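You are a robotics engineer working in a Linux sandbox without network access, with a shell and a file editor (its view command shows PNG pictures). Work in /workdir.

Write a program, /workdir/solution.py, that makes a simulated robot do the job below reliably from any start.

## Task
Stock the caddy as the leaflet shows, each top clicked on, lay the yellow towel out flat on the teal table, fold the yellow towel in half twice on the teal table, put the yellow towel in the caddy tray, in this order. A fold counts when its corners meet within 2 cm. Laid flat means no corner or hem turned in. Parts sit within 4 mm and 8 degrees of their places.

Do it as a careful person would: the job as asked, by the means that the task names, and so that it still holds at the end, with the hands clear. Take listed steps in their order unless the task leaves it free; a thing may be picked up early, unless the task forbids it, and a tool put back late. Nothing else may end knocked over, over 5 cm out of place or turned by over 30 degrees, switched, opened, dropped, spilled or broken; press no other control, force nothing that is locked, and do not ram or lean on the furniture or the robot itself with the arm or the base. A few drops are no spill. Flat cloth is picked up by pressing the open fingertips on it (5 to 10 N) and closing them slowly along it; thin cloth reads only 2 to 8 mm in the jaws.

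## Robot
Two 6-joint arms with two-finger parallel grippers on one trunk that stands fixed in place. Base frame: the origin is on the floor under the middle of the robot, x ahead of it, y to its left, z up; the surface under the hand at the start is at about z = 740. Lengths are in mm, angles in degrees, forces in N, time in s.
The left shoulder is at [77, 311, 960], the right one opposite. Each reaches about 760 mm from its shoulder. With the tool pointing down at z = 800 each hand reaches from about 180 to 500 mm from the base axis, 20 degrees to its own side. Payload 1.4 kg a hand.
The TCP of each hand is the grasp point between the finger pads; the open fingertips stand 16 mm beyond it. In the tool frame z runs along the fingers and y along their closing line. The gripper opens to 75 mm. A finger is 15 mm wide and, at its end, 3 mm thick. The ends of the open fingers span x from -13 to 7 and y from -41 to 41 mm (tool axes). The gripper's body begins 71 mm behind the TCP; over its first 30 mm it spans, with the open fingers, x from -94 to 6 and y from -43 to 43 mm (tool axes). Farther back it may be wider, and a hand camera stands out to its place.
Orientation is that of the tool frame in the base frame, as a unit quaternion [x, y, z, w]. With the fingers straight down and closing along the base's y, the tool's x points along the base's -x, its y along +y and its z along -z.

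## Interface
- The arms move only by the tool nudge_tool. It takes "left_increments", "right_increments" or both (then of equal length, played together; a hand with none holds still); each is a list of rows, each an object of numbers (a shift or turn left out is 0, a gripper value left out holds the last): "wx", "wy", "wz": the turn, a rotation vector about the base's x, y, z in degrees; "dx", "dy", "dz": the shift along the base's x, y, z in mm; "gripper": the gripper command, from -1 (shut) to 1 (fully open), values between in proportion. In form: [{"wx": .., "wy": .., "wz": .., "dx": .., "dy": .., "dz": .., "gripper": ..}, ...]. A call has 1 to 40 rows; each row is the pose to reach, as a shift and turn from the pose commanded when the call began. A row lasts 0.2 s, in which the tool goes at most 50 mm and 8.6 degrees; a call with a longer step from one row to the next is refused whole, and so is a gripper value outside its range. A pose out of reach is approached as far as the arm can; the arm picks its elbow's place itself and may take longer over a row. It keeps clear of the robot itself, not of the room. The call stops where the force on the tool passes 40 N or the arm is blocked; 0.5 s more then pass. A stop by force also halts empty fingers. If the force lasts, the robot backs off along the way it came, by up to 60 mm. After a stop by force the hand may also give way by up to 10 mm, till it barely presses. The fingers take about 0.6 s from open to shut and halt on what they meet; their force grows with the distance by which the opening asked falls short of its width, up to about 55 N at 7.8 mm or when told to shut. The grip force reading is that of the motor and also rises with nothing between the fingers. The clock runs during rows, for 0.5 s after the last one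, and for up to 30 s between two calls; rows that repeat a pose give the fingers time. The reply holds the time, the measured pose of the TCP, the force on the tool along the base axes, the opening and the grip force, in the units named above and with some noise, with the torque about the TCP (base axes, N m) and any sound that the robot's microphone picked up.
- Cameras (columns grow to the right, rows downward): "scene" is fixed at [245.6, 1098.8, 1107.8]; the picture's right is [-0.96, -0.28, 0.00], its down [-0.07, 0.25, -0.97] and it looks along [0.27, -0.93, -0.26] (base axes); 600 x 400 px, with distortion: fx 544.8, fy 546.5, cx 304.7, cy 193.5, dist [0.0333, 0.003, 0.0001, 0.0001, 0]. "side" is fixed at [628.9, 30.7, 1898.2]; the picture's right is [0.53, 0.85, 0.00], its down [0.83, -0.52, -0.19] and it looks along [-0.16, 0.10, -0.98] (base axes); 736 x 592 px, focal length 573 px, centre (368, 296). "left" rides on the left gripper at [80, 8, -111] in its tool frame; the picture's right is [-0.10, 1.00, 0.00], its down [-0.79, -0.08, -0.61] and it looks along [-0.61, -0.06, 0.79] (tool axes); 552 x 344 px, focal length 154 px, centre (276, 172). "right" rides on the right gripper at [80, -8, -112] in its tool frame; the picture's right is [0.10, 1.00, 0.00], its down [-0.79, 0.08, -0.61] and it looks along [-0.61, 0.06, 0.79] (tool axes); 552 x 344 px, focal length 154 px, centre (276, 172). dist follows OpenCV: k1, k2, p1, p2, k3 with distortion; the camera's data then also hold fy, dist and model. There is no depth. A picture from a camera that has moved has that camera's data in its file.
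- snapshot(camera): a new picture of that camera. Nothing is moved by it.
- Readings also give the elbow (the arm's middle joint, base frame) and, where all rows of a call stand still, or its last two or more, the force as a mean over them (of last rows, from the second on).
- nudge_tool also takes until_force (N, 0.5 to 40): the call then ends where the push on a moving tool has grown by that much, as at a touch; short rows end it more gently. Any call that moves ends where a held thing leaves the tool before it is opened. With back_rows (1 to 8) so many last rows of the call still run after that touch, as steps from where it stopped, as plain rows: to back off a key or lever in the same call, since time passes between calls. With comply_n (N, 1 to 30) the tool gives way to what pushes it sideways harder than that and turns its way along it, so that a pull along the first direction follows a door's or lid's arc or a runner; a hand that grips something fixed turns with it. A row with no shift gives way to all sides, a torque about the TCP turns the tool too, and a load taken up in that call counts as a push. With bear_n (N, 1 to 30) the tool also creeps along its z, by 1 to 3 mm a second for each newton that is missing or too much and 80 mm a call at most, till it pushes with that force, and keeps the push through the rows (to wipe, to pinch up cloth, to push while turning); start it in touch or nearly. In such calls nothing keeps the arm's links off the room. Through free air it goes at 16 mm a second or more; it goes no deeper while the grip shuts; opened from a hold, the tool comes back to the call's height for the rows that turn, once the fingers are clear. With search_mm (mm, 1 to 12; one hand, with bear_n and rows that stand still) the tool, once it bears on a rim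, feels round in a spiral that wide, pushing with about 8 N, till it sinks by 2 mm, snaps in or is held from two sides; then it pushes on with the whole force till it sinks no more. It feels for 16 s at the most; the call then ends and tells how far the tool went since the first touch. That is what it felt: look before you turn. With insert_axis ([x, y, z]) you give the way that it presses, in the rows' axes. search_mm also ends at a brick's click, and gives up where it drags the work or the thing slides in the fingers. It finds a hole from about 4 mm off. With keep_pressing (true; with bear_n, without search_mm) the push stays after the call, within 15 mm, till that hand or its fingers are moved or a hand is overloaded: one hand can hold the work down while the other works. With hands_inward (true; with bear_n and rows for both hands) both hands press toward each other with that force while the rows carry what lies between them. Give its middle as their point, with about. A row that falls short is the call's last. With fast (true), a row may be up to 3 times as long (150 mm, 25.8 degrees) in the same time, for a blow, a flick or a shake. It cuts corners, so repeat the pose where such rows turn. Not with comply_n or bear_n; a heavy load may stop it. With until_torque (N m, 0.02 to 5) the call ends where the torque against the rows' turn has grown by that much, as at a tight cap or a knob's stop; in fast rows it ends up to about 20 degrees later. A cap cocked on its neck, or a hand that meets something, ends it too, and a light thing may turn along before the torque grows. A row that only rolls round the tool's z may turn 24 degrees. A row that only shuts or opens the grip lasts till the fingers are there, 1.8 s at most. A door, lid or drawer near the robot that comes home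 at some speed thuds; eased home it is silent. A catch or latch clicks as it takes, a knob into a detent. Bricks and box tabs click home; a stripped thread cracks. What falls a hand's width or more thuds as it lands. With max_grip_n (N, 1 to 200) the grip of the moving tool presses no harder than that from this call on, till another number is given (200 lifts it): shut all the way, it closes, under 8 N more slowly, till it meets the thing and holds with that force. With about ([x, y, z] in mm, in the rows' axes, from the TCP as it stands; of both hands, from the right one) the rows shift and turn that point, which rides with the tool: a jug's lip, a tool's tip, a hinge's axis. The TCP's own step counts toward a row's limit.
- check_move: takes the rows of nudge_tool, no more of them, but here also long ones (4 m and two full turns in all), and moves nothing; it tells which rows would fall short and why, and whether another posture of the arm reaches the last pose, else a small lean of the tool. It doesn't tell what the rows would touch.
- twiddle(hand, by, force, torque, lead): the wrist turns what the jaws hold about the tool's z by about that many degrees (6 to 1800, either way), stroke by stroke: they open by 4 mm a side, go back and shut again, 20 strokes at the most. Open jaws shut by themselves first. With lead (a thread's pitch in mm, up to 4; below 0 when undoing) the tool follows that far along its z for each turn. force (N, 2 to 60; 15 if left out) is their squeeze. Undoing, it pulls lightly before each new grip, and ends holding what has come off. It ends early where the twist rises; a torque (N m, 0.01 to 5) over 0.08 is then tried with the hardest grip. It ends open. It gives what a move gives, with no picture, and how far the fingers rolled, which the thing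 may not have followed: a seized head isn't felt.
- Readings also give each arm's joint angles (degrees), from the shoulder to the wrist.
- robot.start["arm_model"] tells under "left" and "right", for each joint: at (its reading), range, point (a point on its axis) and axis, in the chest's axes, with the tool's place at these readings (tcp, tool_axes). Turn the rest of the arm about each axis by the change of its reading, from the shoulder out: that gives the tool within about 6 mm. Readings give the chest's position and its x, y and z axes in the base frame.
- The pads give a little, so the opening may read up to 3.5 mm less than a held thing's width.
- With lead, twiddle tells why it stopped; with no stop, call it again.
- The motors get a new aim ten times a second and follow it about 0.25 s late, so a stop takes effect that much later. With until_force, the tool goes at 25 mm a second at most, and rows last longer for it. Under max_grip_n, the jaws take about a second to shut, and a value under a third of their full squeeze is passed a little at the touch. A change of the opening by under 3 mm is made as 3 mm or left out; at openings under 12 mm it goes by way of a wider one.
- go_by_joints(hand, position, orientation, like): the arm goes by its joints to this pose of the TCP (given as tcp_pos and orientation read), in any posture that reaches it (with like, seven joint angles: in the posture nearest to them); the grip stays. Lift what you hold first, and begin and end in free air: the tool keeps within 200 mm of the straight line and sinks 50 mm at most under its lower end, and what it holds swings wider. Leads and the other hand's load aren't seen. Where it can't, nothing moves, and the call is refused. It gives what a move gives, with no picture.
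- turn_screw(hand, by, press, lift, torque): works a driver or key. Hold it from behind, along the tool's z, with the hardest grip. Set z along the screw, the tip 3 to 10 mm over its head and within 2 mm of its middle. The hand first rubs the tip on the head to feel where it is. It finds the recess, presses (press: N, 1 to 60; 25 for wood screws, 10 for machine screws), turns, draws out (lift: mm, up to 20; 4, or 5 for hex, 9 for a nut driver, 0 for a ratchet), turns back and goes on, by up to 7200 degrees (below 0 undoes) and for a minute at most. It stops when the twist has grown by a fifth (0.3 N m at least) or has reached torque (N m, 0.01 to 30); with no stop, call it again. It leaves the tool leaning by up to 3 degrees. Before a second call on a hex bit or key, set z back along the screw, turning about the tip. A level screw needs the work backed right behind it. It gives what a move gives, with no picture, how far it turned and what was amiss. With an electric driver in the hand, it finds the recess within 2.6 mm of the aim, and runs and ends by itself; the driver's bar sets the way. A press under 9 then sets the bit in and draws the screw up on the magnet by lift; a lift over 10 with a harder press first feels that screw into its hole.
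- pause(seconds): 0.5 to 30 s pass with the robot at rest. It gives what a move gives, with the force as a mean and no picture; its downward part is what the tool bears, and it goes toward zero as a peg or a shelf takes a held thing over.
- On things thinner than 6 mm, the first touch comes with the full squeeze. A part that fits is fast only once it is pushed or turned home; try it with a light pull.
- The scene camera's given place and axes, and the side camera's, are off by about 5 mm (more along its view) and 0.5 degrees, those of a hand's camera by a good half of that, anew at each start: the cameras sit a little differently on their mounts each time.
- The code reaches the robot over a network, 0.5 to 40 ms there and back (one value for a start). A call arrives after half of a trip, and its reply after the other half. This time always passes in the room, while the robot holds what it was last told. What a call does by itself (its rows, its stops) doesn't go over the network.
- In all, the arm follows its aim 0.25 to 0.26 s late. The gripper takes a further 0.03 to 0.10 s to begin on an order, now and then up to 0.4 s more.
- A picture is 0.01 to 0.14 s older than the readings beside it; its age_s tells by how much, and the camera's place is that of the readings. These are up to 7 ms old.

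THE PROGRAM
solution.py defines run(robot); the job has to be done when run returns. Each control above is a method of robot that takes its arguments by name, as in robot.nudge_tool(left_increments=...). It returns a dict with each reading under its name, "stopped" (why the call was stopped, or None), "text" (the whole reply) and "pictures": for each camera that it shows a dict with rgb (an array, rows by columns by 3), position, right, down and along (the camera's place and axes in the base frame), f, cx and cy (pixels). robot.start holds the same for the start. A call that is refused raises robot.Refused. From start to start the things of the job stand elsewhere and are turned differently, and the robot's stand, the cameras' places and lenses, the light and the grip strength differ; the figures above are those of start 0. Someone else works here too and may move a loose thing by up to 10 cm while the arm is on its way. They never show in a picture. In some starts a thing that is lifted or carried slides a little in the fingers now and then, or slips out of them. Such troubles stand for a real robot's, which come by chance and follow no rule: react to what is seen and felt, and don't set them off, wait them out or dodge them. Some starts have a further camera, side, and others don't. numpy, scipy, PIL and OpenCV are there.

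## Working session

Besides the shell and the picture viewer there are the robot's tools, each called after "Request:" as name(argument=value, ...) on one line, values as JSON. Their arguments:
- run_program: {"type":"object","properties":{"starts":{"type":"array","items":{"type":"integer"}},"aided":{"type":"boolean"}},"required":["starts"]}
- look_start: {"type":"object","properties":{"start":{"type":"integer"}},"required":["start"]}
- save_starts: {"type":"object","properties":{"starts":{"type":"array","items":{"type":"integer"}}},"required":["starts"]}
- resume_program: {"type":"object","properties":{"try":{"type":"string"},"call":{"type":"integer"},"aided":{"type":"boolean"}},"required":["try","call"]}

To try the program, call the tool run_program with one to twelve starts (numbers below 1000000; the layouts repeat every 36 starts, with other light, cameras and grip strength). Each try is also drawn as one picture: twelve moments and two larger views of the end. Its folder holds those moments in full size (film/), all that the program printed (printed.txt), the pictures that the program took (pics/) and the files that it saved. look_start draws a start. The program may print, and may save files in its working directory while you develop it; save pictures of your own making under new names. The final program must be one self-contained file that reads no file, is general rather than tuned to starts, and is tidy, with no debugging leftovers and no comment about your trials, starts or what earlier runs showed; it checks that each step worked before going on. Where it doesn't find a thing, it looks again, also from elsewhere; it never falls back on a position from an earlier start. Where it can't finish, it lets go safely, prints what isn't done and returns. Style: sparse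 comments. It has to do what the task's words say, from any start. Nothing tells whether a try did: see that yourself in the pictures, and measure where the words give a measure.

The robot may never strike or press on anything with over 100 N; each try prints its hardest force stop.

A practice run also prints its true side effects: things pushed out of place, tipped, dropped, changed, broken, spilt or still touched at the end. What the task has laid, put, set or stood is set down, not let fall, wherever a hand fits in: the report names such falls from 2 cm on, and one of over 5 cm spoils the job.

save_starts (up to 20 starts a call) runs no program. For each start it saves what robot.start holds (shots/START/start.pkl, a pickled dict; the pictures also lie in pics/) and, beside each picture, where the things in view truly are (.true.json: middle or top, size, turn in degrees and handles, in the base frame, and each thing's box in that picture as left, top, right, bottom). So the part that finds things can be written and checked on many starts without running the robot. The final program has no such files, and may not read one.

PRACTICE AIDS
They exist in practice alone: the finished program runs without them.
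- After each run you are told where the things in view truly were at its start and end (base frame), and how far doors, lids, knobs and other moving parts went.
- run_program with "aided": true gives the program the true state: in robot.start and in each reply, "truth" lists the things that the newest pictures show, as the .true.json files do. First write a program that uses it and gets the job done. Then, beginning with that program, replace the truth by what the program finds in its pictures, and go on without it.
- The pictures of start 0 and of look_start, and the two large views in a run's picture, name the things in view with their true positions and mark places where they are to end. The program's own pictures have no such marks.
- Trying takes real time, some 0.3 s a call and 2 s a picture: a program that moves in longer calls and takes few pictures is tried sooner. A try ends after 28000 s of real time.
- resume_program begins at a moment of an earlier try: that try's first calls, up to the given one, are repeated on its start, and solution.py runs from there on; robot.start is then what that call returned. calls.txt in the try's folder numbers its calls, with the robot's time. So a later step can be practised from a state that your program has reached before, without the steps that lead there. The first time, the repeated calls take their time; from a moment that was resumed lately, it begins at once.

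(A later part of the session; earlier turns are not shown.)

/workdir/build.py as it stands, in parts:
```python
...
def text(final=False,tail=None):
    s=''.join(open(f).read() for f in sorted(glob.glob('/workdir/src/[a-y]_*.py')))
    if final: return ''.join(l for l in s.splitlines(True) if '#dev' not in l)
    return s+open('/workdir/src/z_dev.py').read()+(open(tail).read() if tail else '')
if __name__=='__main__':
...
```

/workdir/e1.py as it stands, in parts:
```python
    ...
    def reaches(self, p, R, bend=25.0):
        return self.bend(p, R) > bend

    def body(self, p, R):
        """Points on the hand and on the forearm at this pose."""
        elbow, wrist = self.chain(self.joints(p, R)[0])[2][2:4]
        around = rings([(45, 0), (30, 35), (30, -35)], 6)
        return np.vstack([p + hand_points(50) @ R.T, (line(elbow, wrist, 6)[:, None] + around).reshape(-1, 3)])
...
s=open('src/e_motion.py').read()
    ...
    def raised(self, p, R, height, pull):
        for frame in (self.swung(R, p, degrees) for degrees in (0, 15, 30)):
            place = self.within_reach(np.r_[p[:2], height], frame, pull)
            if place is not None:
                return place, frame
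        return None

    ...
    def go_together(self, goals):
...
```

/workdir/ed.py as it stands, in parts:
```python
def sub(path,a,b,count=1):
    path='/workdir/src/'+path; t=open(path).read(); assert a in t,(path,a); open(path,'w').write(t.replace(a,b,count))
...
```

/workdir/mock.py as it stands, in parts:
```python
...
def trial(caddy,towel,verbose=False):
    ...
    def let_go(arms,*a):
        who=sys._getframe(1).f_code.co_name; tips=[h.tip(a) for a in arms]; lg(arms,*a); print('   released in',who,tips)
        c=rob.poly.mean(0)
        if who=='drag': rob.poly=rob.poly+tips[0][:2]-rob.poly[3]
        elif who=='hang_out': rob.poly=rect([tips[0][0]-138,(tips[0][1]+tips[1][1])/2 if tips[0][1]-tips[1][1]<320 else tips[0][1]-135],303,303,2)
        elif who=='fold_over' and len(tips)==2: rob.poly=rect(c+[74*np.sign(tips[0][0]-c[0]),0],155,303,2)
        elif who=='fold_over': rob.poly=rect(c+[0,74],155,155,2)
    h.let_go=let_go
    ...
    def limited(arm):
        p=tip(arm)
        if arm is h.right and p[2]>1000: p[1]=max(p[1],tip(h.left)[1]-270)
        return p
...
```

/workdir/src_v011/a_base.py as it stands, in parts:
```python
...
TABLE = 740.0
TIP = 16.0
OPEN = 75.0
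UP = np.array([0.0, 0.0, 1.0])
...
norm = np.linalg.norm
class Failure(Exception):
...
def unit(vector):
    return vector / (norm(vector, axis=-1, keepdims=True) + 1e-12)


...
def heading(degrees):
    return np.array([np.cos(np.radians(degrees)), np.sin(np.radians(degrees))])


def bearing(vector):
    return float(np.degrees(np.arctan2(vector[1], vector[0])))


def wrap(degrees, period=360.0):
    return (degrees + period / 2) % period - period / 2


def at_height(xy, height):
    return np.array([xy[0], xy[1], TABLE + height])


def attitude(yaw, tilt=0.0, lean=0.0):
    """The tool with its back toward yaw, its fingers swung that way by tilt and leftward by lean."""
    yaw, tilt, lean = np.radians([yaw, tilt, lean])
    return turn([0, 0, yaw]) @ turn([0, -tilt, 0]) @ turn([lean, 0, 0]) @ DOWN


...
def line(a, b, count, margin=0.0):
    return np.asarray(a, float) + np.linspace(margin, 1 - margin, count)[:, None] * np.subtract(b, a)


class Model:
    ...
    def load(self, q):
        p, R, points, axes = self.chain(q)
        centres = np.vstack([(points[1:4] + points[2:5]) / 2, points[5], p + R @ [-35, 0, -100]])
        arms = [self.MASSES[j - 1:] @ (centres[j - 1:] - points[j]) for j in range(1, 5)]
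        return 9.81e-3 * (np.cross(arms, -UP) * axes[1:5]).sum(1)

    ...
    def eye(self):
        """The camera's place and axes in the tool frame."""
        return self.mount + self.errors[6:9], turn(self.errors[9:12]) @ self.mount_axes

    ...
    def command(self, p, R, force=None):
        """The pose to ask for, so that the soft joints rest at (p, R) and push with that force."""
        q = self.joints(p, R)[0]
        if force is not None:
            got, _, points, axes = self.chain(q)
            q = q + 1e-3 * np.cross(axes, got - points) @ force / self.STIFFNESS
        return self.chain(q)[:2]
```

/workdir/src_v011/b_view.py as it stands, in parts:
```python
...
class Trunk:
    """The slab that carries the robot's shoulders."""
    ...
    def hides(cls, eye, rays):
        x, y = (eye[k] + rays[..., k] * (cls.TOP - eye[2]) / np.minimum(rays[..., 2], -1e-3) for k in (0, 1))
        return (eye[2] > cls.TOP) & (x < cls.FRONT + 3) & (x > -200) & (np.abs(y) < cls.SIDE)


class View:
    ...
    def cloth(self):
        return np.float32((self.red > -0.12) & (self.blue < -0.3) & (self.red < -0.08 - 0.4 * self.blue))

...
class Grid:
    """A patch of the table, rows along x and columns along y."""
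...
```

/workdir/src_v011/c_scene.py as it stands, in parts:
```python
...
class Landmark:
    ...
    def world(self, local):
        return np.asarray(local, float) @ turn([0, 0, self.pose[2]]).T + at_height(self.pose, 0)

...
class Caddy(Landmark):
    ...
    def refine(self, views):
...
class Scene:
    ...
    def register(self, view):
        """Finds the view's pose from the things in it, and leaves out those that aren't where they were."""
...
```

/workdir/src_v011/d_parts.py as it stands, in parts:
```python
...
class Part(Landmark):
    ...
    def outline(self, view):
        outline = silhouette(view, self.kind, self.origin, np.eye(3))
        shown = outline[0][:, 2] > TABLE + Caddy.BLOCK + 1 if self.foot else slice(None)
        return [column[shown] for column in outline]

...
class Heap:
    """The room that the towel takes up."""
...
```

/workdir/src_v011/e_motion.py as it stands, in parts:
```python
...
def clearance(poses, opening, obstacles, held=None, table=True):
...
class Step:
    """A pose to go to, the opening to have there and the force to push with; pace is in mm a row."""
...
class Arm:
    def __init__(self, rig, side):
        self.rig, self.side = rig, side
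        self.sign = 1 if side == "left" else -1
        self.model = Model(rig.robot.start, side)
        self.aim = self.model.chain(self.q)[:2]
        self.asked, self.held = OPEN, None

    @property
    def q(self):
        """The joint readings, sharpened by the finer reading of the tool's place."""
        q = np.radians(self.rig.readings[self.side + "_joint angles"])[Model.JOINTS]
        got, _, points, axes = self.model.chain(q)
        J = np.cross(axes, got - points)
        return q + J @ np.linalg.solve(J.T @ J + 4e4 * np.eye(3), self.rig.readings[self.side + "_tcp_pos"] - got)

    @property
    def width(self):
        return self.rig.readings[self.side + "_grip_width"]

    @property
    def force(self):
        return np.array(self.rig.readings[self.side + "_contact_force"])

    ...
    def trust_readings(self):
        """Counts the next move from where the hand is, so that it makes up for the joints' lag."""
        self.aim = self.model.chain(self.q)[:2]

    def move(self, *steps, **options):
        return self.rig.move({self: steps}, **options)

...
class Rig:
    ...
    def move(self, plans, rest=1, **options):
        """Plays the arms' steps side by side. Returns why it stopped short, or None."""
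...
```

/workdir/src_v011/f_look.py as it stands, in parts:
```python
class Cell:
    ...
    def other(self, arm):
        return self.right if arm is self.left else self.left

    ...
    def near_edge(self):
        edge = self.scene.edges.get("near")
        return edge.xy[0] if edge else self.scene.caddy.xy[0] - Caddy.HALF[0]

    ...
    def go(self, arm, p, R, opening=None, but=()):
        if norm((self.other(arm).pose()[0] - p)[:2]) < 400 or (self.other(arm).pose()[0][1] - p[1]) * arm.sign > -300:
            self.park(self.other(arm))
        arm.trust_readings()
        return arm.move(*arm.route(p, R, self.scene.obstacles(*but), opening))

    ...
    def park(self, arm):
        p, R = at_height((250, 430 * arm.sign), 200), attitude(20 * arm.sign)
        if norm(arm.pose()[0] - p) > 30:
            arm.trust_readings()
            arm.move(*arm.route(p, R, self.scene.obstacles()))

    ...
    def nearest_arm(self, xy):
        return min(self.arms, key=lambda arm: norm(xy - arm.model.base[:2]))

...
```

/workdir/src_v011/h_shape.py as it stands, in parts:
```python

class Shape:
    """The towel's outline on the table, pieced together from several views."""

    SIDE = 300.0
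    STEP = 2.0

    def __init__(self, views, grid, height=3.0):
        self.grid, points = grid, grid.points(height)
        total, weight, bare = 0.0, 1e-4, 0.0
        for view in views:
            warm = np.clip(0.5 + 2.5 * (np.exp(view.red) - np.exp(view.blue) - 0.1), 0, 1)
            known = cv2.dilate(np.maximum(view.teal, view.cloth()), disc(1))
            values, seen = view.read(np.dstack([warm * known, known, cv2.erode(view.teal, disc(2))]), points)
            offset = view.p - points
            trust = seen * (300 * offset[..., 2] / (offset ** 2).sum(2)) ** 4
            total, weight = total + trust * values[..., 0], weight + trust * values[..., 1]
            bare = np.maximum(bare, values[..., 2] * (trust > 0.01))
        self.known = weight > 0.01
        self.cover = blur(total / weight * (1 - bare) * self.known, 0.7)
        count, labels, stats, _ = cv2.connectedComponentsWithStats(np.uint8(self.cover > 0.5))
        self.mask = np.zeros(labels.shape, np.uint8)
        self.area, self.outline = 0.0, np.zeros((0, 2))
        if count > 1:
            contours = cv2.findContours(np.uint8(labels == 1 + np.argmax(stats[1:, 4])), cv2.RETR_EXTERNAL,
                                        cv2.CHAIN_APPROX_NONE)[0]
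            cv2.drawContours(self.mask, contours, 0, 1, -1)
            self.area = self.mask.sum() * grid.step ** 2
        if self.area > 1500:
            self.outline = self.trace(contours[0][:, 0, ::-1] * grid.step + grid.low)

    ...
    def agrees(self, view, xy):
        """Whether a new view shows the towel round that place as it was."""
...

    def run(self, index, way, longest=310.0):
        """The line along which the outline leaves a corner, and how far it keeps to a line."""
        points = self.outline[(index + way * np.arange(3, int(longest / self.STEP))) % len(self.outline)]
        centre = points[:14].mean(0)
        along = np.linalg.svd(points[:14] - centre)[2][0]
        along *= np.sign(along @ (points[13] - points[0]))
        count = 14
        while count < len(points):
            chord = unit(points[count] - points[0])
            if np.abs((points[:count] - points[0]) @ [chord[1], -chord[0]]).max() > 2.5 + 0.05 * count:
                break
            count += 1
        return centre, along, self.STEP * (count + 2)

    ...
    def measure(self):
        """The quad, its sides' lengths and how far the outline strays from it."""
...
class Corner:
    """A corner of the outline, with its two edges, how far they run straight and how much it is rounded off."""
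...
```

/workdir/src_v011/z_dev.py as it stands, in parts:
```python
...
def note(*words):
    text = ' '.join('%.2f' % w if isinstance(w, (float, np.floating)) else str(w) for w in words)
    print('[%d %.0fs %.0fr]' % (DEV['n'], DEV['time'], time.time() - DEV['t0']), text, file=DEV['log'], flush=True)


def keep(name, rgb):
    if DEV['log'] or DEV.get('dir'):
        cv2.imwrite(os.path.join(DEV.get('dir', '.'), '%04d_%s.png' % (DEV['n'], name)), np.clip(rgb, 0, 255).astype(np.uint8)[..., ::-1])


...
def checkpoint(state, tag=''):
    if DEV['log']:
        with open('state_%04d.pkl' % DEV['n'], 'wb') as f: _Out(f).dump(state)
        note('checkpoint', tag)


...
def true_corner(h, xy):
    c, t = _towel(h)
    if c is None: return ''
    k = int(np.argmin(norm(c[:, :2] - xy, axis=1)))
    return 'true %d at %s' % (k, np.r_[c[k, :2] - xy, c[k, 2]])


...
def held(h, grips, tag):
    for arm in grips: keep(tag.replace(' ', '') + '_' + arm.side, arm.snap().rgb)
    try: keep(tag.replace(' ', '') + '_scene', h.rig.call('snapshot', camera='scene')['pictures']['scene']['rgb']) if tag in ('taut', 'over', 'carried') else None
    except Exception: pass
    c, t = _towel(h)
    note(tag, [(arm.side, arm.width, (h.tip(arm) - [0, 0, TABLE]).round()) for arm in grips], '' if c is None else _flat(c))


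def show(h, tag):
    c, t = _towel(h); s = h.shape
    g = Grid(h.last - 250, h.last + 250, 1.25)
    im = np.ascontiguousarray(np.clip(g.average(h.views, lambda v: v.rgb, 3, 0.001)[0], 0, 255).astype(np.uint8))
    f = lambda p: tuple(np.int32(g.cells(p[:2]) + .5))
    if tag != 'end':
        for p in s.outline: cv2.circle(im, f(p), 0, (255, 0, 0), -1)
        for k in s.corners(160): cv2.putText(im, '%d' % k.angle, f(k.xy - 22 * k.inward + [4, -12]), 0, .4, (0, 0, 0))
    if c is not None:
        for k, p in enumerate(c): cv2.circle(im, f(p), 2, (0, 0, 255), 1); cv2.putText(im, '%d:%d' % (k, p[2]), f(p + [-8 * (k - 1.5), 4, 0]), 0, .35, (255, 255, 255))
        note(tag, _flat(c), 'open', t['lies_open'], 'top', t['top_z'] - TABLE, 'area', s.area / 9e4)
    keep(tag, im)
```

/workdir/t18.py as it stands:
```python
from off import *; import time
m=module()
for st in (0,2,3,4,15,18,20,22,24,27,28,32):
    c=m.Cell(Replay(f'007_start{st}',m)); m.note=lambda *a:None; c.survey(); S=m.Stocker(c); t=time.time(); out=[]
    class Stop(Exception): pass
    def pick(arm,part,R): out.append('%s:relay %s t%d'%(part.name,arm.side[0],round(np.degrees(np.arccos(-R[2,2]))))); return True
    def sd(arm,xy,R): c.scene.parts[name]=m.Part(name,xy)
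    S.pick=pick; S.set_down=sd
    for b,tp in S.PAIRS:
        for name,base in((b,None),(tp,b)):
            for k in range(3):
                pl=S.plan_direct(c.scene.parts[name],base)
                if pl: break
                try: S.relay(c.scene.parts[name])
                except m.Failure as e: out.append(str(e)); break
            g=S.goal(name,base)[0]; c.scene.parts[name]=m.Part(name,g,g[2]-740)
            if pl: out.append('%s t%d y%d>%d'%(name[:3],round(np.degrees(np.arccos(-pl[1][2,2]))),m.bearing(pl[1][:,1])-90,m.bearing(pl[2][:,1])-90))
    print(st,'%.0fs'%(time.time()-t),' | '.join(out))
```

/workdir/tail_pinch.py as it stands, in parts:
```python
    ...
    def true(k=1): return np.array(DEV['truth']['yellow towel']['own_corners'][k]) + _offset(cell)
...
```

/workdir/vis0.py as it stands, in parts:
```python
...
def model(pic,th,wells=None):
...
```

```bash
cd /workdir; sed -i "s#(\(.\)src/\([a-z]_[a-z]*\.py\)\(.\),\(.\)#(\1\2\3,\4#" e1.py; sed -i "s#open('e_motion.py','w')#open('src/e_motion.py','w')#" e1.py; grep -n "open(" e1.py; python3 e1.py && cat > src/i_towel.py <<'E'


def tip_of(R):
    """The way from the TCP to the lowest part of the fingertips."""
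    x = np.clip(-1.5 - 40 * R[2, 0], -8, 5)
    return np.r_[(R @ [x, 0, TIP])[:2], min((R @ [edge, 0, TIP])[2] for edge in (-8, 5))]


def tip_pose(xy, height, R):
    return at_height(xy, height) - tip_of(R), R


def toward(R, way):
    """The jaws' closing line on the table, in the sense of that way, and shortened where it runs across it."""
    closing = unit(R[:2, 1])
    return closing * np.clip(2 * closing @ way, -1, 1)


class Grip:
    """A pinch at the cloth's rim: the outer finger sweeps the rim against the inner one, which stays at the anchor."""

    def __init__(self, corner, yaw, tilt, bite):
        self.corner, self.yaw, self.tilt, self.R = corner, yaw, tilt, attitude(yaw, tilt)
        self.aligned = abs(heading(yaw + 90) @ corner.inward)
        self.bite = bite if self.aligned > 0.85 else max(bite, 34.0)
        self.opening = self.bite + 7
        self.xy = corner.xy + (self.bite - self.opening / 2) * corner.inward
        self.anchor = self.xy + self.opening / 2 * toward(self.R, corner.inward)

    def at(self, corner):
        return Grip(corner, self.yaw, self.tilt, self.bite)


class Handler:
    """Looks at the towel, pinches it, carries it and lets it go."""

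    PRESS = 6.5

    def __init__(self, cell):
        self.cell, self.scene, self.rig = cell, cell.scene, cell.rig
        self.left, self.right = cell.arms
        self.shape, self.views = None, []
        self.last = self.scene.towel.corners.mean(0) if self.scene.towel else self.scene.caddy.xy - [0, 500]

    def outlook(self, arm, points, known, sides, other):
        """The free pose from which the camera shows most of what isn't known of the points, and what it adds."""
        (shift, axes), options = arm.model.eye(), []
        for dx, dy, height in itertools.product((-240, -170, -100, -30), sides, (200, 270)):
            spot = np.maximum(points[:, :2].mean(0) + [dx, dy * arm.sign], [215, -700])
            for turned, tilt in itertools.product(range(-90, 91, 30), (-18, 0, 18, 36)):
                p, R = at_height(spot, height), attitude(arm.radial(spot) + turned, tilt)
                rays = points - p - R @ shift
                u, v, depth = (rays @ R @ axes).T
                sight = (abs(u) < 1.65 * depth) & (abs(v) < depth) & ((abs(u) > 0.75 * depth) | (v < -0.22 * depth))
                gain = sight * ~Trunk.hides(p + R @ shift, rays) * sharpness(rays) ** 2
                options.append((np.exp(-4 * (known + gain)).mean() + abs(turned) / 3000, p, R, gain))
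        for _, p, R, gain in sorted(options, key=lambda option: option[0])[:200]:
            if (arm.model.reaches(p, R, 50) and clearance([(p, R)], OPEN, self.scene.obstacles()) > 25
                    and all(apart(arm.model.body(p, R), body) > 50 for body in other)):
                return (p, R), gain
        return None, 0.0

    def views_of(self, xy, sides=(130, 220)):
        """New views of these places on the table, by both hands where they can."""
        points, goals, known = np.c_[xy, np.full(len(xy), TABLE)], {}, 0.0
        first = self.cell.nearest_arm(xy.mean(0))
        for arm in (first, self.cell.other(first)):
            goal, gain = self.outlook(arm, points, known, sides, [hand.model.body(*goals[hand]) for hand in goals])
            known = known + gain
            if goal:
                goals[arm] = goal
            else:
                self.cell.park(arm)
        if goals:
            self.cell.go_together(goals)
        return [self.snap(arm) for arm in goals]

    def snap(self, arm):
        view = arm.snap()
        self.scene.register(view)
        return view

    def look(self, reach=200):
        """Finds the towel's whole outline."""
        home = self.scene.caddy.xy - [0, 380]
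        for xy in (self.last, home, home - [0, 300], home + [150, -150], self.scene.caddy.xy, self.last):
            grid = Grid(xy - 400, xy + 400, 2)
            self.views = self.views_of(xy + Grid((-reach, -reach), (reach + 1, reach + 1), reach / 4).xy.reshape(-1, 2))
            for more in range(3, -1, -1):
                shape = Shape(self.views, grid)
                if shape.area < 6000:
                    break
                self.shape, self.last, self.scene.towel = shape, shape.centre, Heap(shape.outline)
                hidden = shape.hidden()
                hidden = hidden[hidden[:, 0] > self.cell.near_edge() + 8]
                if len(hidden) < 8 or not more:
                    show(self, "shape")  #dev
                    return shape
                beyond = hidden[::3] + 50 * unit(hidden[::3] - shape.centre)
                self.views += self.views_of(np.r_[hidden[::3], beyond], (-100, 0, 130, 220))
        raise Failure("the towel is not to be found")

    def grips(self, arm, corner, bite, least=0.0, wanted=None):
        """Ways to pinch a corner, as (cost, grip), the cheapest first."""
        radial, found = arm.radial(corner.xy), []
        obstacles = self.scene.obstacles(self.scene.towel)
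        if corner.xy[0] < self.cell.near_edge() + 6:
            return []
        for yaw in bearing(corner.inward) + np.arange(0, 360, 15):
            turned, options = wrap(yaw - radial), []
            for tilt in (0, 10, 18, 25, 31, 37, 43) if abs(turned) < 100 else ():
                grip = Grip(corner, radial + turned, tilt, bite)
                bend = arm.model.bend(*tip_pose(grip.xy, 0, grip.R)) if grip.aligned >= least else 0
                options += [(0.4 * tilt + 0.8 * max(52 - bend, 0), grip)] * int(bend > 24)
                if bend > 52:
                    break
            if options:
                cost, grip = min(options, key=lambda option: option[0])
                pose = tip_pose(grip.xy, 0, grip.R)
                room = clearance([pose], grip.opening, obstacles)
                pushed = clearance([arm.model.command(*pose, -self.PRESS * UP)], grip.opening, [Trunk], table=False)
                twist = 0 if wanted is None else max(abs(wrap(yaw - wanted)) - 55, 0) / 4
                if room > 5 and pushed > 12:
                    found.append((cost + abs(turned) / 25 + 25 * max(0.93 - grip.aligned, 0) + twist
                                  + 0.3 * max(25 - room, 0), grip))
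        return sorted(found, key=lambda item: item[0])

    def pair(self, corners, wanted):
        """The best grips of both hands on two corners, and their cost."""
        options = [[(cost, grip, arm.model.body(*tip_pose(grip.anchor, 0, grip.R))) for cost, grip in
                    self.grips(arm, corner, corner.bite, 0.8 * (corner.angle > 125), wanted)]
                   for arm, corner in zip(self.cell.arms, corners)]
        for left, right in sorted(itertools.product(*options), key=lambda two: two[0][0] + two[1][0]):
            if apart(left[2], right[2]) > 45:
                return left[0] + right[0], {self.left: left[1], self.right: right[1]}
        return np.inf, None

    def take(self, grips, refine=None):
        """Pinches the cloth. Returns the grips as they were made, or None with the hands empty."""
        goals = {arm: arm.raised(*tip_pose(grip.xy, 0, grip.R), TABLE + 100, 0) for arm, grip in grips.items()}
        if None in goals.values() or self.cell.go_together(goals):
            return None
        views = [self.snap(arm) for arm in grips]
        if not all(self.shape.agrees(view, grip.xy) for view, grip in zip(views, grips.values())):
            return None
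        shape = Shape(self.views + views, self.shape.grid)
        corners = refine(shape) if refine else shape.corners(165)
        for arm, grip in grips.items():
            nearest = min(corners, key=lambda corner: norm(corner.xy - grip.corner.xy), default=grip.corner)
            note("take", arm.side, "yaw", int(grip.yaw), "tilt", grip.tilt, "al", grip.aligned, "bite", grip.bite, grip.corner.xy, "moved", nearest.xy - grip.corner.xy, "angle", int(nearest.angle), true_corner(self, nearest.xy))  #dev
            grips[arm] = grip.at(nearest) if norm(nearest.xy - grip.corner.xy) < 25 else grip
            arm.trust_readings()
        self.rig.move({arm: [Step(*goals[arm], grip.opening), Step(*tip_pose(grip.xy, 14, grip.R), pace=14)]
                       for arm, grip in grips.items()})
        push = -self.PRESS * UP
        for arm in grips:
            arm.trust_readings()
        self.rig.move({arm: [Step(*tip_pose(grip.xy, 0, grip.R), pace=4),
                             Step(*tip_pose(grip.xy, 0, grip.R), force=push, rows=3),
                             Step(*tip_pose(grip.xy, 0, grip.R), force=push, rows=2),
                             Step(*tip_pose(grip.anchor, 0, grip.R), 13.0, 1.1 * push, rows=8),
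                             Step(*tip_pose(grip.anchor, 0, grip.R), 0.0, 1.1 * push)]
                       for arm, grip in grips.items()}, rest=2)
        note("shut", [(arm.width, arm.pose()[0] - tip_pose(grip.anchor, 0, grip.R)[0], arm.force[2]) for arm, grip in grips.items()])  #dev
        self.rig.move({arm: [Step(*tip_pose(grip.anchor, 0, grip.R), rows=2),
                             Step(*tip_pose(grip.anchor, 14, grip.R), pace=7)] for arm, grip in grips.items()})
        held(self, grips, "taken")  #dev
        if self.holds(grips):
            return grips
        self.let_go({arm: -grip.corner.inward for arm, grip in grips.items()})
        return None

    @staticmethod
    def holds(arms):
        return all(arm.width > 0.8 for arm in arms)

    def posture(self, arm, xy, height, yaw):
        """The most upright pose that has the fingertips there without stretching the arm."""
        radial, options = arm.radial(xy), []
        upright = attitude(radial + np.clip(wrap(yaw - radial), -104, 104))
        for swing in range(0, int(min(47 + height / 6, 76)), 3):
            pose = tip_pose(xy, height, arm.swung(upright, xy, swing))
            options.append((min(arm.model.bend(*pose), 48), swing, pose))
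            if options[-1][0] == 48:
                break
        note("UNREACHED", arm.side, xy, height) if max(option[0] for option in options) < 20 else None  #dev
        return max(options, key=lambda option: option[:2])[2]

    def carry(self, paths, pace=22.0, rest=1):
        """Takes the fingertips through (xy, height, yaw) places; tells whether the cloth is still held."""
        stopped = self.rig.move({arm: [Step(*self.posture(arm, *place), pace=pace) for place in path]
                                 for arm, path in paths.items()}, rest)
        return self.holds(paths) and not stopped

    def tip(self, arm):
        p, R = arm.pose()
        return p + tip_of(R)

    def let_go(self, ways, stroke=0.0, opening=32.0):
        """Opens with the inner finger at rest; that finger then strokes the rim flat, the way the rim points."""
        plans = {}
        for arm, way in ways.items():
            p, R = arm.pose()
            arm.trust_readings()
            opened = p + np.r_[(opening - arm.width) / 2 * toward(R, way), 1 + opening / 2 * abs(R[2, 1])]
            end = opened + np.r_[stroke * way, 0]
            plans[arm] = [Step(opened, R, opening), Step(opened, R), Step(end, R, pace=6), Step(end + 22 * UP, R, pace=8),
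                          Step(*(arm.raised(end, R, end[2] + 70, 0) or (end + 40 * UP, R)), pace=20)]
        self.rig.move(plans, rest=0)

    def abandon(self, arms):
        """Lowers what is still held onto the table, and lets go."""
        note("ABANDON", [(arm.side, arm.width) for arm in arms])  #dev
        for arm in [arm for arm in arms if self.holds([arm])]:
            tip, yaw = self.tip(arm), bearing(arm.pose()[1][:, 1]) - 90
            xy = np.array([max(tip[0], self.cell.near_edge() + 150), min(tip[1], self.scene.caddy.xy[1] - 280)])
            self.cell.park(self.cell.other(arm)) if not self.holds([self.cell.other(arm)]) else None
            self.carry({arm: [(xy, max(tip[2] - TABLE, 30), yaw), (xy + [60, 0], 25, yaw)]})
            self.let_go({arm: heading(0)})
            self.last = xy
        shut = {arm: heading(0) for arm in arms if arm.asked < 20}
        if shut:
            self.let_go(shut)
E
cat > src/j_fold.py <<'E'


class Folder(Handler):
    """Lays the towel flat, folds it twice and puts it in the tray."""

    def __init__(self, cell):
        super().__init__(cell)
        self.dropped = np.zeros((0, 2))

    def run(self):
        for _ in range(4):
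            if self.fold_once(*self.flatten()) and self.fold_again() and self.stow():
                return
            return  #dev
        raise Failure("the towel is not folded in the tray")

    def bounds(self):
        """How far left the towel may lie, and the x of its far hem when it is laid out."""
        caddy = self.scene.caddy.world([[-113, -148, 0], [113, -148, 0]])
        return min(caddy[:, 1].min() - 48, 110.0), max(self.cell.near_edge() + Shape.SIDE + 28, 580.0)

    def is_flat(self):
        quad, sides, stray = self.shape.measure()
        note("flat?", sides, "stray", stray, "area", self.shape.area / Shape.SIDE ** 2, quad and np.array([c.angle for c in quad]))  #dev
        return np.abs(sides - Shape.SIDE).max() < 13 and stray < 13 and self.shape.area > 0.965 * Shape.SIDE ** 2

    def flatten(self):
        for _ in range(7):
            checkpoint(self, "flatten")  #dev
            self.look()
            plan = self.is_flat() and self.plan_fold()
            if plan:
                return plan
            self.improve()
        raise Failure("the towel does not lie flat")

    def promise(self, a, b):
        """How likely two corners of the outline are the ends of one hem, and a hem that wasn't just tried."""
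        count, distance = len(self.shape.outline), norm(a.xy - b.xy)
        rim = Shape.STEP * min((a.index - b.index) % count, (b.index - a.index) % count)
        straight = np.exp(-((distance - Shape.SIDE) / 20) ** 2 - ((rim - distance) / 20) ** 2)
        again = all((norm(self.dropped - corner.xy, axis=1) < 70).any() for corner in (a, b))
        return (a.likeness + b.likeness + 0.8 * min(distance / Shape.SIDE, 1) + straight * a.likeness * b.likeness
                - max(rim - Shape.SIDE - 30, 0) / 150 - max(distance - Shape.SIDE - 15, 0) / 40 - 0.8 * again)

    def improve(self):
        shape, (limit, far) = self.shape, self.bounds()
        corners = shape.corners(160)
        pairs = sorted(((self.promise(*two), two) for two in itertools.combinations(corners, 2)
                        if norm(two[0].xy - two[1].xy) > 120), key=lambda item: -item[0])
        shift = np.array([far - 170 - shape.centre[0], limit - shape.outline[:, 1].max()])
        options = []
        for promise, two in pairs[:6]:
            if options and promise < max(option[0] for option in options):
                break
            for order in (two, two[::-1]):
                across = bearing(order[0].xy - order[1].xy)
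                if abs(wrap(across - 90)) < 115:
                    cost, grips = self.pair(order, across - 90)
                    note("pair", promise, order[0].xy, order[1].xy, cost)  #dev
                    if grips:
                        options.append((promise - cost / 100, grips))
        merit, grips = max(options, key=lambda option: option[0], default=(-9, None))
        self.dropped = np.zeros((0, 2))
        if norm(shift) > 60 and pairs and merit < pairs[0][0] - 0.6 and self.drag(corners, shift):
            return
        if grips:
            self.hang_out(grips)

    def drag(self, corners, shift):
        """Pulls the towel along by its leading corner."""
        for corner in sorted(corners, key=lambda corner: 0.5 * max(corner.angle - 100, 0) - corner.xy @ unit(shift)):
            options = [(cost + norm(corner.xy + shift - arm.model.base[:2]) / 20, arm, grip) for arm in self.cell.arms
                       for cost, grip in self.grips(arm, corner, corner.bite, 0.8 * (corner.angle > 125))[:1]]
            if options:
                _, arm, grip = min(options, key=lambda option: option[0])
                note("drag", arm.side, corner.xy, shift)  #dev
                self.cell.park(self.cell.other(arm))
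                if self.take({arm: grip}):
                    end = grip.xy + shift
                    self.carry({arm: [(xy, 18, grip.yaw) for xy in line(grip.anchor, end, 5)[1:]] + [(end, 7, grip.yaw)]})
                    self.let_go({arm: -corner.inward})
                    self.last = self.last + shift
                return True
        return False

    def hang_out(self, grips):
        """Lifts the towel with both hands, draws it taut between them and lays it down by dragging it forward."""
        grips = self.take(grips)
        if grips is None:
            return
        left, right = grips[self.left].anchor, grips[self.right].anchor
        middle, span, across = (left + right) / 2, norm(left - right), bearing(left - right)
        turned, (limit, far) = wrap(90 - across), self.bounds()
        near = max(far - 420, 195)

        def places(stations):
            return {arm: [(np.array(centre) + arm.sign * width / 2 * heading(across + share * turned), height,
                           grips[arm].yaw + share * turned) for centre, width, height, share in stations] for arm in grips}

        top = np.array([max(near + 30, 270), limit - Shape.SIDE / 2])
        rise = [(middle + t * (top - middle), span, height, t) for t, height in ((0, 60), (0.25, 170), (0.6, 290), (1, 380))]
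        good = self.carry(places(rise), 28)
        for _ in range(9):
            if not good:
                break
            asked = span + 22
            top[1] = limit - 18 - max(asked, 290) / 2
            good = self.carry(places([(top, asked, 380, 1)]), 12, 2)
            span = norm(self.tip(self.left) - self.tip(self.right))
            if span < asked - 9:
                break
        note("stretch", asked, span, self.left.force, self.right.force) if good else None  #dev
        held(self, grips, "taut")  #dev
        y = top[1]
        way = [((near, y), span, 380, 1), ((near + 8, y), span, 325, 1)]
        way += [((x, y), span, height, 1) for x, height in line((near + 8, 325), (far - 55, 25), 6)[1:]]
        if good and self.carry(places(way + [((far - 20, y), span, 7, 1)]), 20):
            held(self, grips, "laid")  #dev
            self.dropped = np.array([self.tip(arm)[:2] for arm in grips])
            self.let_go({arm: heading(45 * arm.sign) for arm in grips}, 18)
            self.last = np.array([far - Shape.SIDE / 2, y])
        else:
            self.abandon(grips)

    def plan_fold(self):
        """The grips on the far or on the near hem, and the corners that they are to meet."""
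        quad, plans = self.shape.quad(), []
        k = int(np.argmax([quad[k].xy[0] + quad[k - 1].xy[0] for k in range(4)]))
        far, near = (quad[k], quad[k - 1]), (quad[k - 3], quad[k - 2])
        for corners, partners, extra in ((far, near, 0), (near, far, 40)):
            if all(norm(corner.xy - arm.model.base[:2]) < 680 for arm, corner in zip(self.cell.arms, partners)):
                cost, grips = self.pair(corners, bearing(far[0].xy - far[1].xy) - 90)
                plans += [(cost + extra, grips, partners)] if grips else []
        note("fold plans", [round(plan[0]) for plan in plans])  #dev
        return min(plans, key=lambda plan: plan[0])[1:] if plans else None

    def arch(self, arm, grip, goal, height):
        """The fingertips' way that folds the gripped rim over onto the goal, and the way the rim then points."""
        way = unit(goal - grip.corner.xy)
        end = grip.anchor + 2 * ((grip.corner.xy + goal) / 2 - grip.anchor) @ way * way
        apex, twist = 0.42 * norm(end - grip.anchor), 2 * wrap(bearing(way) - grip.yaw - 90, 180)
        obstacles = self.scene.obstacles(self.scene.towel)
        for share in (1, 0.75, 0.5, 0.25, 0):
            path = [(grip.anchor + t * (end - grip.anchor), max(rise * apex, height), grip.yaw + share * twist * min(1.2 * t, 1))
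                    for t, rise in ((0.1, 0.3), (0.3, 0.72), (0.45, 1), (0.55, 1), (0.75, 0.65), (0.95, 0.25), (1, 0))]
            if clearance([self.posture(arm, *place) for place in path[4:]], 34, obstacles) > 12:
                break
        note("arch", arm.side, "twist", twist, share, "end", end)  #dev
        return path, 2 * (grip.corner.inward @ way) * way - grip.corner.inward

    def fold_over(self, grips, goals, height):
        arches = {arm: self.arch(arm, grip, goals[arm], height) for arm, grip in grips.items()}
        if not self.carry({arm: path for arm, (path, _) in arches.items()}, 16):
            self.abandon(grips)
            return False
        held(self, grips, "over")  #dev
        self.let_go({arm: way for arm, (_, way) in arches.items()})
        return True

    def fold_once(self, grips, partners):
        grips = self.take(grips)
        if grips is None:
            return False
        self.last = (self.last + (partners[0].xy + partners[1].xy) / 2) / 2
        done = self.fold_over(grips, {arm: partner.xy for arm, partner in zip(grips, partners)}, 10)
        quad, sides, stray = self.look().measure()
        note("half?", sides, "stray", stray)  #dev
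        return done and quad is not None

    @staticmethod
    def middles(shape):
        quad = shape.quad() or []
        return [Corner((a.xy + b.xy) / 2, (heading(bearing(b.xy - a.xy) + 1), heading(bearing(b.xy - a.xy) + 179)),
                       (norm(b.xy - a.xy) / 2,) * 2) for a, b in zip(quad, quad[1:] + quad[:1])]

    def fold_again(self):
        checkpoint(self, "fold again")  #dev
        ends = sorted(self.middles(self.shape), key=lambda middle: middle.xy[1])[::3]
        options = [(cost + norm(ends[1].xy - arm.model.base[:2]) / 20, arm, grip) for arm in self.cell.arms
                   for cost, grip in self.grips(arm, ends[0], 28, 0.99)[:1]]
        _, arm, grip = min(options, key=lambda option: option[0])
        self.cell.park(self.cell.other(arm))
        grips = self.take({arm: grip}, self.middles)
        if grips is None:
            return False
        self.last = self.last + [0, Shape.SIDE / 4]
        done = self.fold_over(grips, {arm: ends[1].xy}, 16)
        quad, sides, stray = self.look(130).measure()
        note("quarter?", sides, "stray", stray)  #dev
        return done and quad is not None

    def stow(self):
        checkpoint(self, "stow")  #dev
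        arm, caddy = self.left, self.scene.caddy
        centre = self.shape.centre
        options = [(cost + 10 * side.inward[1], grip) for side in self.middles(self.shape)
                   for cost, grip in self.grips(arm, side, 36, 0.85)[:1]]
        options.sort(key=lambda option: option[0])
        self.cell.park(self.right)
        grips = self.take({arm: options[0][1]}, self.middles)
        if grips is None:
            return False
        grip = grips[arm]
        outward, tray = -grip.corner.inward, caddy.world(Caddy.TRAY)[:2]
        turned = wrap(np.degrees(caddy.pose[2]) - bearing(outward), 90)
        way, yaw = heading(bearing(outward) + turned), grip.yaw + turned
        end = tray + (grip.anchor - centre) @ outward * way
        path = [(grip.anchor - 40 * outward, 70, grip.yaw), (grip.anchor - 70 * outward, 150, grip.yaw),
                (grip.anchor - 70 * outward, 290, grip.yaw), (end - 125 * way, 290, yaw)]
        if not self.carry({arm: path}, 22, 3):
            return self.abandon(grips)
        held(self, grips, "carried")  #dev
        path = [(end - 125 * way, 160, yaw), (end - 115 * way, 130, yaw), (end - 70 * way, 100, yaw), (end - 25 * way, 58, yaw), (end, 28, yaw)]
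        self.carry({arm: path}, 12)
        held(self, grips, "in tray")  #dev
        self.let_go({arm: way})
        self.last = tray
        self.views = self.views_of(tray + Grid((-120, -120), (121, 121), 30).xy.reshape(-1, 2), (-100, 0, 130))
        show(self, "end")  #dev
        return True
E
cat > e2.py <<'E'
from ed import *
sub('h_shape.py','SIDE = 300.0','SIDE = 332.0')
sub('h_shape.py','''            offset = view.p - points
            trust = seen * (300 * offset[..., 2] / (offset ** 2).sum(2)) ** 4
''','''            trust = seen * sharpness(points - view.p) ** 4
''')
sub('h_shape.py','class Shape:','''def sharpness(rays):
    """How finely a camera resolves the table at the ends of these rays; 1 from 300 mm straight above."""
    return -300 * rays[..., 2] / (rays ** 2).sum(-1)


class Shape:''')
sub('h_shape.py','longest=310.0','longest=340.0')
sub('h_shape.py','''    @property
    def likeness''','''    @property
    def bite(self):
        """How deep to pinch it: a clean corner needs little, and then comes out of the jaws without creases."""
        return 25.0 if self.likeness > 0.6 and min(self.lengths) > 70 else 36.0

    @property
    def likeness''')
sub('z_dev.py','''    for arm in grips: keep(tag.replace(' ', '') + '_' + arm.side, arm.snap().rgb)
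''','''    for arm in grips: keep(tag.replace(' ', '') + '_' + arm.side, arm.snap().rgb)
''')
sub('z_dev.py',"area', s.area / 9e4","area', s.area / 332 ** 2")
E
python3 e2.py; sed -i 's/303,303/332,332/; s/155,303/170,332/; s/155,155/170,170/; s/tips\[0\]\[0\]-138/tips[0][0]-146/; s/\[74\*np/[81*np/; s/c+\[0,74\]/c+[0,81]/; s/\[1\]-270)/[1]-295)/; s/<320 else/<330 else/' mock.py; python3 mock.py 2>&1 | cut -c1-200 | grep -v agrees | head -120
```

```text
19:s=open('src/e_motion.py').read()
22:open('src/e_motion.py','w').write(s[:i]+s[j:])
Traceback (most recent call last):
  File "/workdir/mock.py", line 65, in <module>
    for c,t in (((420,155),(380,-400)),((470,305),(506,-260)),((320,405),(371,-170)),((320,155),(350,-427))): trial(c,np.array(t))
                                                                                                              ~~~~~^^^^^^^^^^^^^^^
  File "/workdir/mock.py", line 63, in trial
    t=time.time(); h.run(); print(caddy,'sim',rob.t,'calls',m.DEV['n'],'cpu',time.time()-t,'apart',rob.apart)
                   ~~~~~^^
  File "/tmp/sol_off.py", line 1964, in run
    if self.fold_once(*self.flatten()) and self.fold_again() and self.stow():
                       ~~~~~~~~~~~~^^
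  File "/tmp/sol_off.py", line 1982, in flatten
    self.look()
    ~~~~~~~~~^^
  File "/tmp/sol_off.py", line 1817, in look
    self.views = self.views_of(xy + Grid((-reach, -reach), (reach + 1, reach + 1), reach / 4).xy.reshape(-1, 2))
                 ~~~~~~~~~~~~~^^^^^^^^^^^^^^^^^^^^^^^^^^^^^^^^^^^^^^^^^^^^^^^^^^^^^^^^^^^^^^^^^^^^^^^^^^^^^^^^^^
  File "/tmp/sol_off.py", line 1804, in views_of
    self.cell.go_together(goals)
    ~~~~~~~~~~~~~~~~~~~~~^^^^^^^
  File "/tmp/sol_off.py", line 1244, in go_together
    return self.rig.move(routes)
           ~~~~~~~~~~~~~^^^^^^^^
  File "/tmp/sol_off.py", line 1107, in move
    reply = self.call("nudge_tool", **rows, **options)
  File "/tmp/sol_off.py", line 1085, in call
    reply = getattr(self.robot, name)(**arguments)
  File "/workdir/mock.py", line 30, in nudge_tool
    s.apart=min(s.apart,m.hands_apart(*[s.M[k].tool(s.q[k]) for k in s.M]))
                        ^^^^^^^^^^^^^
AttributeError: module 'sol' has no attribute 'hands_apart'
```

```bash
cd /workdir; sed -i 's/m.hands_apart(\*\[s.M\[k\].tool(s.q\[k\]) for k in s.M\])/m.apart(*[s.M[k].body(*s.M[k].tool(s.q[k])) for k in s.M])/' mock.py; python3 mock.py 2>&1 | cut -c1-170 | grep -v "agrees\|shut\|stretch" | head -120
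```

```text
[1 6s 1r] flat? [0. 0. 0. 0.] stray inf area 0.34 None
[1 6s 1r] pair 2.26 [ 380.1 -236.8] [ 329.1 -553.2] 27.66
[1 6s 2r] pair 2.11 [ 380.1 -236.8] [ 502.5 -470.5] 32.11
[2 11s 2r] take left yaw -35 tilt 43 al 0.71 bite 34.00 [ 380.1 -236.8] moved [ 0.1 -1. ] angle 72 
[2 11s 2r] take right yaw -38 tilt 0 al 0.97 bite 36.00 [ 329.1 -553.2] moved [0.3 1.7] angle 71 
   released in hang_out [array([591., -70., 747.]), array([ 590.9, -365. ,  747. ])]
[14 51s 5r] flat? [334.8 335.  335.7 335.2] stray 1.28 area 1.02 [91.2 92.2 90.  90.7]
[14 51s 6r] fold plans [46]
[15 56s 6r] take left yaw 32 tilt 0 al 0.97 bite 25.00 [271.8 -56.5] moved [ 0.2 -0.2] angle 91 
[15 56s 6r] take right yaw -26 tilt 0 al 0.97 bite 25.00 [ 283.7 -391.4] moved [-0.2  0.4] angle 90 
[18 64s 7r] arch left twist 119.31 0 end [593.5 -64. ]
[18 64s 7r] arch right twist -121.66 1 end [ 603.3 -358.4]
   released in fold_over [array([593.5, -64. , 750. ]), array([ 603.2, -358.3,  750. ])]
[21 78s 8r] half? [172.1 335.5 174.7 336.4] stray 2.34
[23 85s 8r] take right yaw 2 tilt 10 al 1.00 bite 28 [ 531.5 -385.6] moved [0.9 0.9] angle 178 
[26 93s 8r] arch right twist -0.33 0 end [521.2 -77.8]
   released in fold_over [array([521.1, -77.8, 756. ])]
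[29 105s 9r] quarter? [173.7 174.1 172.6 172.8] stray 1.75
[31 110s 10r] take left yaw -12 tilt 31 al 0.97 bite 36 [523.  -49.7] moved [ 0.2 -0.5] angle 178 
   released in stow [array([420. , 241.1, 768. ])]
(420, 155) sim 137.00000000000003 calls 38 cpu 11.281132698059082 apart 86.40948852091066
[1 5s 12r] flat? [0. 0. 0. 0.] stray inf area 0.34 None
[1 5s 12r] pair 2.38 [506.2 -97.3] [ 455.7 -411.6] 17.51
[2 7s 12r] take left yaw -21 tilt 37 al 0.87 bite 25.00 [506.2 -97.3] moved [-0.6  0. ] angle 71 
[2 7s 12r] take right yaw -8 tilt 0 al 0.97 bite 25.00 [ 455.7 -411.6] moved [0.2 0.1] angle 71 
   released in hang_out [array([641. ,  81.8, 747. ]), array([ 640.9, -213.2,  747. ])]
[11 36s 14r] flat? [335.8 336.8 336.7 337.5] stray 2.17 area 1.02 [92.3 88.4 89.2 88.2]
[11 36s 15r] fold plans [46]
[12 39s 15r] take left yaw 31 tilt 0 al 0.97 bite 25.00 [321.6  97.7] moved [ 0.  -2.6] angle 89 
[12 39s 15r] take right yaw -27 tilt 0 al 0.97 bite 25.00 [ 333.9 -239.6] moved [-0.3  0.6] angle 90 
[15 47s 16r] arch left twist 121.59 0 end [644.6  88.3]
[15 47s 16r] arch right twist -120.82 1 end [ 654.7 -207.7]
   released in fold_over [array([644.6,  88.3, 750. ]), array([ 654.6, -207.7,  750. ])]
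[18 60s 16r] half? [173.8 335.7 173.5 336.6] stray 2.21
[20 66s 17r] take right yaw 2 tilt 18 al 1.00 bite 28 [ 582.2 -233.6] moved [0.1 1. ] angle 177 
[23 74s 17r] arch right twist 0.12 1 end [570.9  74.4]
   released in fold_over [array([570.9,  74.4, 756. ])]
[26 86s 17r] quarter? [174.1 173.4 172.3 172.6] stray 2.14
[28 92s 18r] take left yaw 2 tilt 25 al 1.00 bite 36 [572.8 102. ] moved [-0.1 -0.3] angle 178 
   released in stow [array([470. , 390.6, 768. ])]
(470, 305) sim 121.50000000000001 calls 35 cpu 8.58847188949585 apart 54.19978325112853
[1 4s 20r] flat? [0. 0. 0. 0.] stray inf area 0.34 None
[1 4s 20r] pair 2.22 [370.8  -6.7] [ 320.7 -321.5] 1.72
[2 7s 20r] take left yaw -5 tilt 0 al 0.97 bite 25.00 [370.8  -6.7] moved [ 0.7 -0.6] angle 72 
[2 7s 20r] take right yaw -8 tilt 0 al 0.97 bite 25.00 [ 320.7 -321.5] moved [-0.   0.2] angle 71 
   released in hang_out [array([560. ,  83.1, 747. ]), array([ 560., -212.,  747.])]
[11 36s 22r] flat? [336.8 335.8 335.7 337.5] stray 2.61 area 1.02 [90.9 88.1 90.8 89.9]
[11 36s 22r] fold plans [19, 60]
[12 39s 22r] take left yaw -26 tilt 25 al 0.97 bite 25.00 [576.5 109.6] moved [-1.3 -0.8] angle 91 
[12 39s 22r] take right yaw 33 tilt 18 al 0.97 bite 25.00 [ 588.8 -226. ] moved [-1.7  0.7] angle 91 
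[15 47s 22r] arch left twist -122.46 0.75 end [255.6  78.2]
[15 47s 22r] arch right twist 118.12 1 end [ 266.1 -218.5]
   released in fold_over [array([255.5,  78.2, 750. ]), array([ 266.1, -218.5,  750. ])]
[18 60s 23r] half? [173.6 335.6 172.1 334.5] stray 2.06
[20 66s 23r] take right yaw 1 tilt 0 al 1.00 bite 28 [ 339.1 -232. ] moved [0.2 0.3] angle 177 
[23 74s 23r] arch right twist 0.34 1 end [328.3  74.8]
   released in fold_over [array([328.3,  74.8, 756. ])]
[26 85s 23r] quarter? [173.8 174.6 172.  173.7] stray 1.77
[28 91s 24r] take left yaw -12 tilt 0 al 0.97 bite 36 [329.8 103.6] moved [-0.  -0.9] angle 178 
   released in stow [array([320. , 491.1, 768. ])]
(320, 405) sim 119.50000000000001 calls 35 cpu 5.190118789672852 apart 89.63993170206221
[1 5s 25r] flat? [0. 0. 0. 0.] stray inf area 0.34 None
[1 5s 26r] pair 2.41 [ 350.  -264.1] [ 299.4 -578.6] 32.68
[1 5s 27r] pair 2.19 [ 350.  -264.1] [ 472.8 -497.4] 40.88
[2 7s 27r] take left yaw -51 tilt 43 al 0.50 bite 34.00 [ 350.  -264.1] moved [ 0.3 -0.6] angle 72 
[2 7s 27r] take right yaw -38 tilt 0 al 0.97 bite 25.00 [ 299.4 -578.6] moved [ 0.2 -0. ] angle 71 
   released in hang_out [array([560. , -67.5, 747. ]), array([ 560. , -362.6,  747. ])]
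[13 45s 30r] flat? [334.5 335.6 335.9 335. ] stray 2.29 area 1.02 [90.3 93.3 90.1 90.3]
[13 45s 31r] fold plans [57]
[14 50s 31r] take left yaw -86 tilt 0 al 0.71 bite 34.00 [240.6 -53.6] moved [-0.7 -0. ] angle 87 
[14 50s 31r] take right yaw -56 tilt 0 al 0.97 bite 25.00 [ 252.5 -388.5] moved [-0.   0.4] angle 90 
[17 57s 31r] arch left twist -2.15 0 end [546.4 -51.6]
[17 57s 31r] arch right twist -62.46 1 end [ 566.4 -363. ]
   released in fold_over [array([546.3, -51.5, 750. ]), array([ 566.4, -362.9,  750. ])]
[21 74s 33r] half? [173.1 334.2 173.8 335.4] stray 1.99
[23 81s 34r] take right yaw 1 tilt 0 al 1.00 bite 28 [ 501.  -382.1] moved [0.5 0.4] angle 177 
[26 89s 34r] arch right twist 0.19 0 end [490.4 -75.5]
   released in fold_over [array([490.4, -75.5, 756. ])]
[29 103s 34r] quarter? [173.4 172.7 172.4 172.9] stray 1.54
[31 111s 35r] take left yaw -58 tilt 25 al 0.87 bite 36 [ 408.1 -137.5] moved [0.2 0.1] angle 178 
   released in stow [array([266.6, 190. , 768. ])]
(320, 155) sim 137.2 calls 38 cpu 11.475015878677368 apart 104.42623083218206
```

```bash
cd /workdir; python3 t18.py 2>&1 | cut -c1-250
```

```text
0 4s bot t20 y-22>-14 | cap t10 y-48>-14 | applicator:relay l t48 | app t10 y-45>-1 | gri t20 y-30>-16 | tin t10 y-45>-50 | lid:relay r t38 | lid t0 y-35>-20
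2 5s bot t28 y-31>-34 | cap t10 y-53>-34 | app t28 y-56>-40 | grip:relay r t32 | gri t20 y-58>-25 | tin:relay r t38 | tin t10 y-61>-47 | lid t28 y-45>-77
3 1s bot t0 y-55>-9 | cap t0 y-44>-9 | app t10 y-26>2 | grip:relay r t48 | gri t28 y-84>-57 | tin t0 y-33>-77 | lid t0 y-30>-92
4 6s bot t20 y-25>-12 | cap:relay r t43 | cap t20 y-44>-12 | app t10 y-32>0 | grip:relay l t43 | gri t20 y-34>-14 | tin t10 y-48>-47 | lid t28 y-32>-17
15 4s bot t10 y-53>-38 | cap:relay r t15 | cap t0 y-57>-38 | app t20 y-65>-30 | grip:relay l t48 | gri t0 y-67>-120 | tin t20 y-26>-84 | lid:relay r t0 | lid t0 y-61>-84
18 1s bot t10 y-20>0 | cap t0 y-30>0 | app t10 y-33>0 | gri t20 y-25>0 | tin t10 y-28>-45 | lid t28 y-12>-60
20 1s bot t20 y-13>0 | cap t0 y-14>0 | app t10 y-20>-1 | gri t28 y-32>-61 | tin t0 y-45>-76 | lid t0 y63>-61
22 8s bot t20 y-53>-30 | cap t20 y-62>-30 | applicator:relay r t32 | app t20 y-56>-20 | grip:relay r t0 | gri t20 y-55>-20 | tin t10 y-45>-41 | lid:relay r t25 | lid t0 y-56>-26
24 3s bot t10 y-24>-13 | cap t28 y-22>-13 | app t10 y-56>-1 | gri t20 y-65>-16 | tin:relay l t48 | tin t10 y-54>-50 | lid t0 y-38>-20
27 4s bottle:relay l t58 | bot t10 y-21>-6 | cap t20 y-31>-6 | app t20 y-42>-7 | gri t20 y-31>-7 | tin t20 y-31>-39 | lid t28 y-26>-9
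28 7s bot t20 y-21>-6 | cap t20 y-29>-6 | applicator:relay l t48 | app t20 y-44>-7 | gri t20 y-31>-7 | tin t28 y-28>-39 | lid:relay l t43 | lid t0 y-27>-9
32 4s bot t28 y-29>-20 | cap t10 y-50>-20 | app t20 y-55>-24 | gri t28 y-41>-24 | tin t10 y-37>-44 | lid:relay r t43 | lid t0 y-43>-29
```

```bash
cd /workdir; cat > t44.py <<'E'
import json,glob,numpy as np
for s in range(36):
    T={}
    for f in glob.glob(f'shots/{s}/pics/*.true.json'):
        d=json.load(open(f)); 
        for t in (d['things'] if isinstance(d,dict) and 'things' in d else d): T[t['name']]=t
    c=T['waxing caddy']['centre']; l=T.get('leaflet'); tw=T['yellow towel']['centre']
    if l:
        a=np.radians(l['turn']+90) if 'turn' in l else np.radians([v for k,v in l.items() if 'turn' in k or 'yaw' in k][0]+90)
        corner=np.array(l['centre'][:2])-96*np.array([np.cos(a),np.sin(a)])-210*np.array([-np.sin(a),np.cos(a)])
        print(s,c[:2],'towel',tw[:2],'leaflet',l['centre'][:2],round(np.degrees(a)),'near-right corner',corner.round(), 'far hem',max(c[0]-169+360,580),'limit',min(c[1]-196,110))
E
python3 t44.py
```

```text
3 [320.0, 355.0] towel [334.0, -258.0] leaflet [636.0, 372.0] -3 near-right corner [529. 167.] far hem 580 limit 110
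5 [370.0, 355.0] towel [450.0, -236.0] leaflet [611.0, 411.0] -5 near-right corner [497. 210.] far hem 580 limit 110
12 [370.0, 205.0] towel [386.0, -383.0] leaflet [674.0, 308.0] 8 near-right corner [608.  87.] far hem 580 limit 9.0
13 [320.0, 205.0] towel [349.0, -399.0] leaflet [606.0, 338.0] 7 near-right corner [536. 118.] far hem 580 limit 9.0
20 [320.0, 405.0] towel [371.0, -170.0] leaflet [610.0, 482.0] -10 near-right corner [479. 292.] far hem 580 limit 110
25 [370.0, 305.0] towel [410.0, -303.0] leaflet [695.0, 309.0] 1 near-right corner [603.  97.] far hem 580 limit 109.0
30 [320.0, 305.0] towel [356.0, -255.0] leaflet [681.0, 421.0] -9 near-right corner [553. 229.] far hem 580 limit 109.0
31 [320.0, 255.0] towel [323.0, -349.0] leaflet [597.0, 371.0] 7 near-right corner [527. 151.] far hem 580 limit 59.0
```

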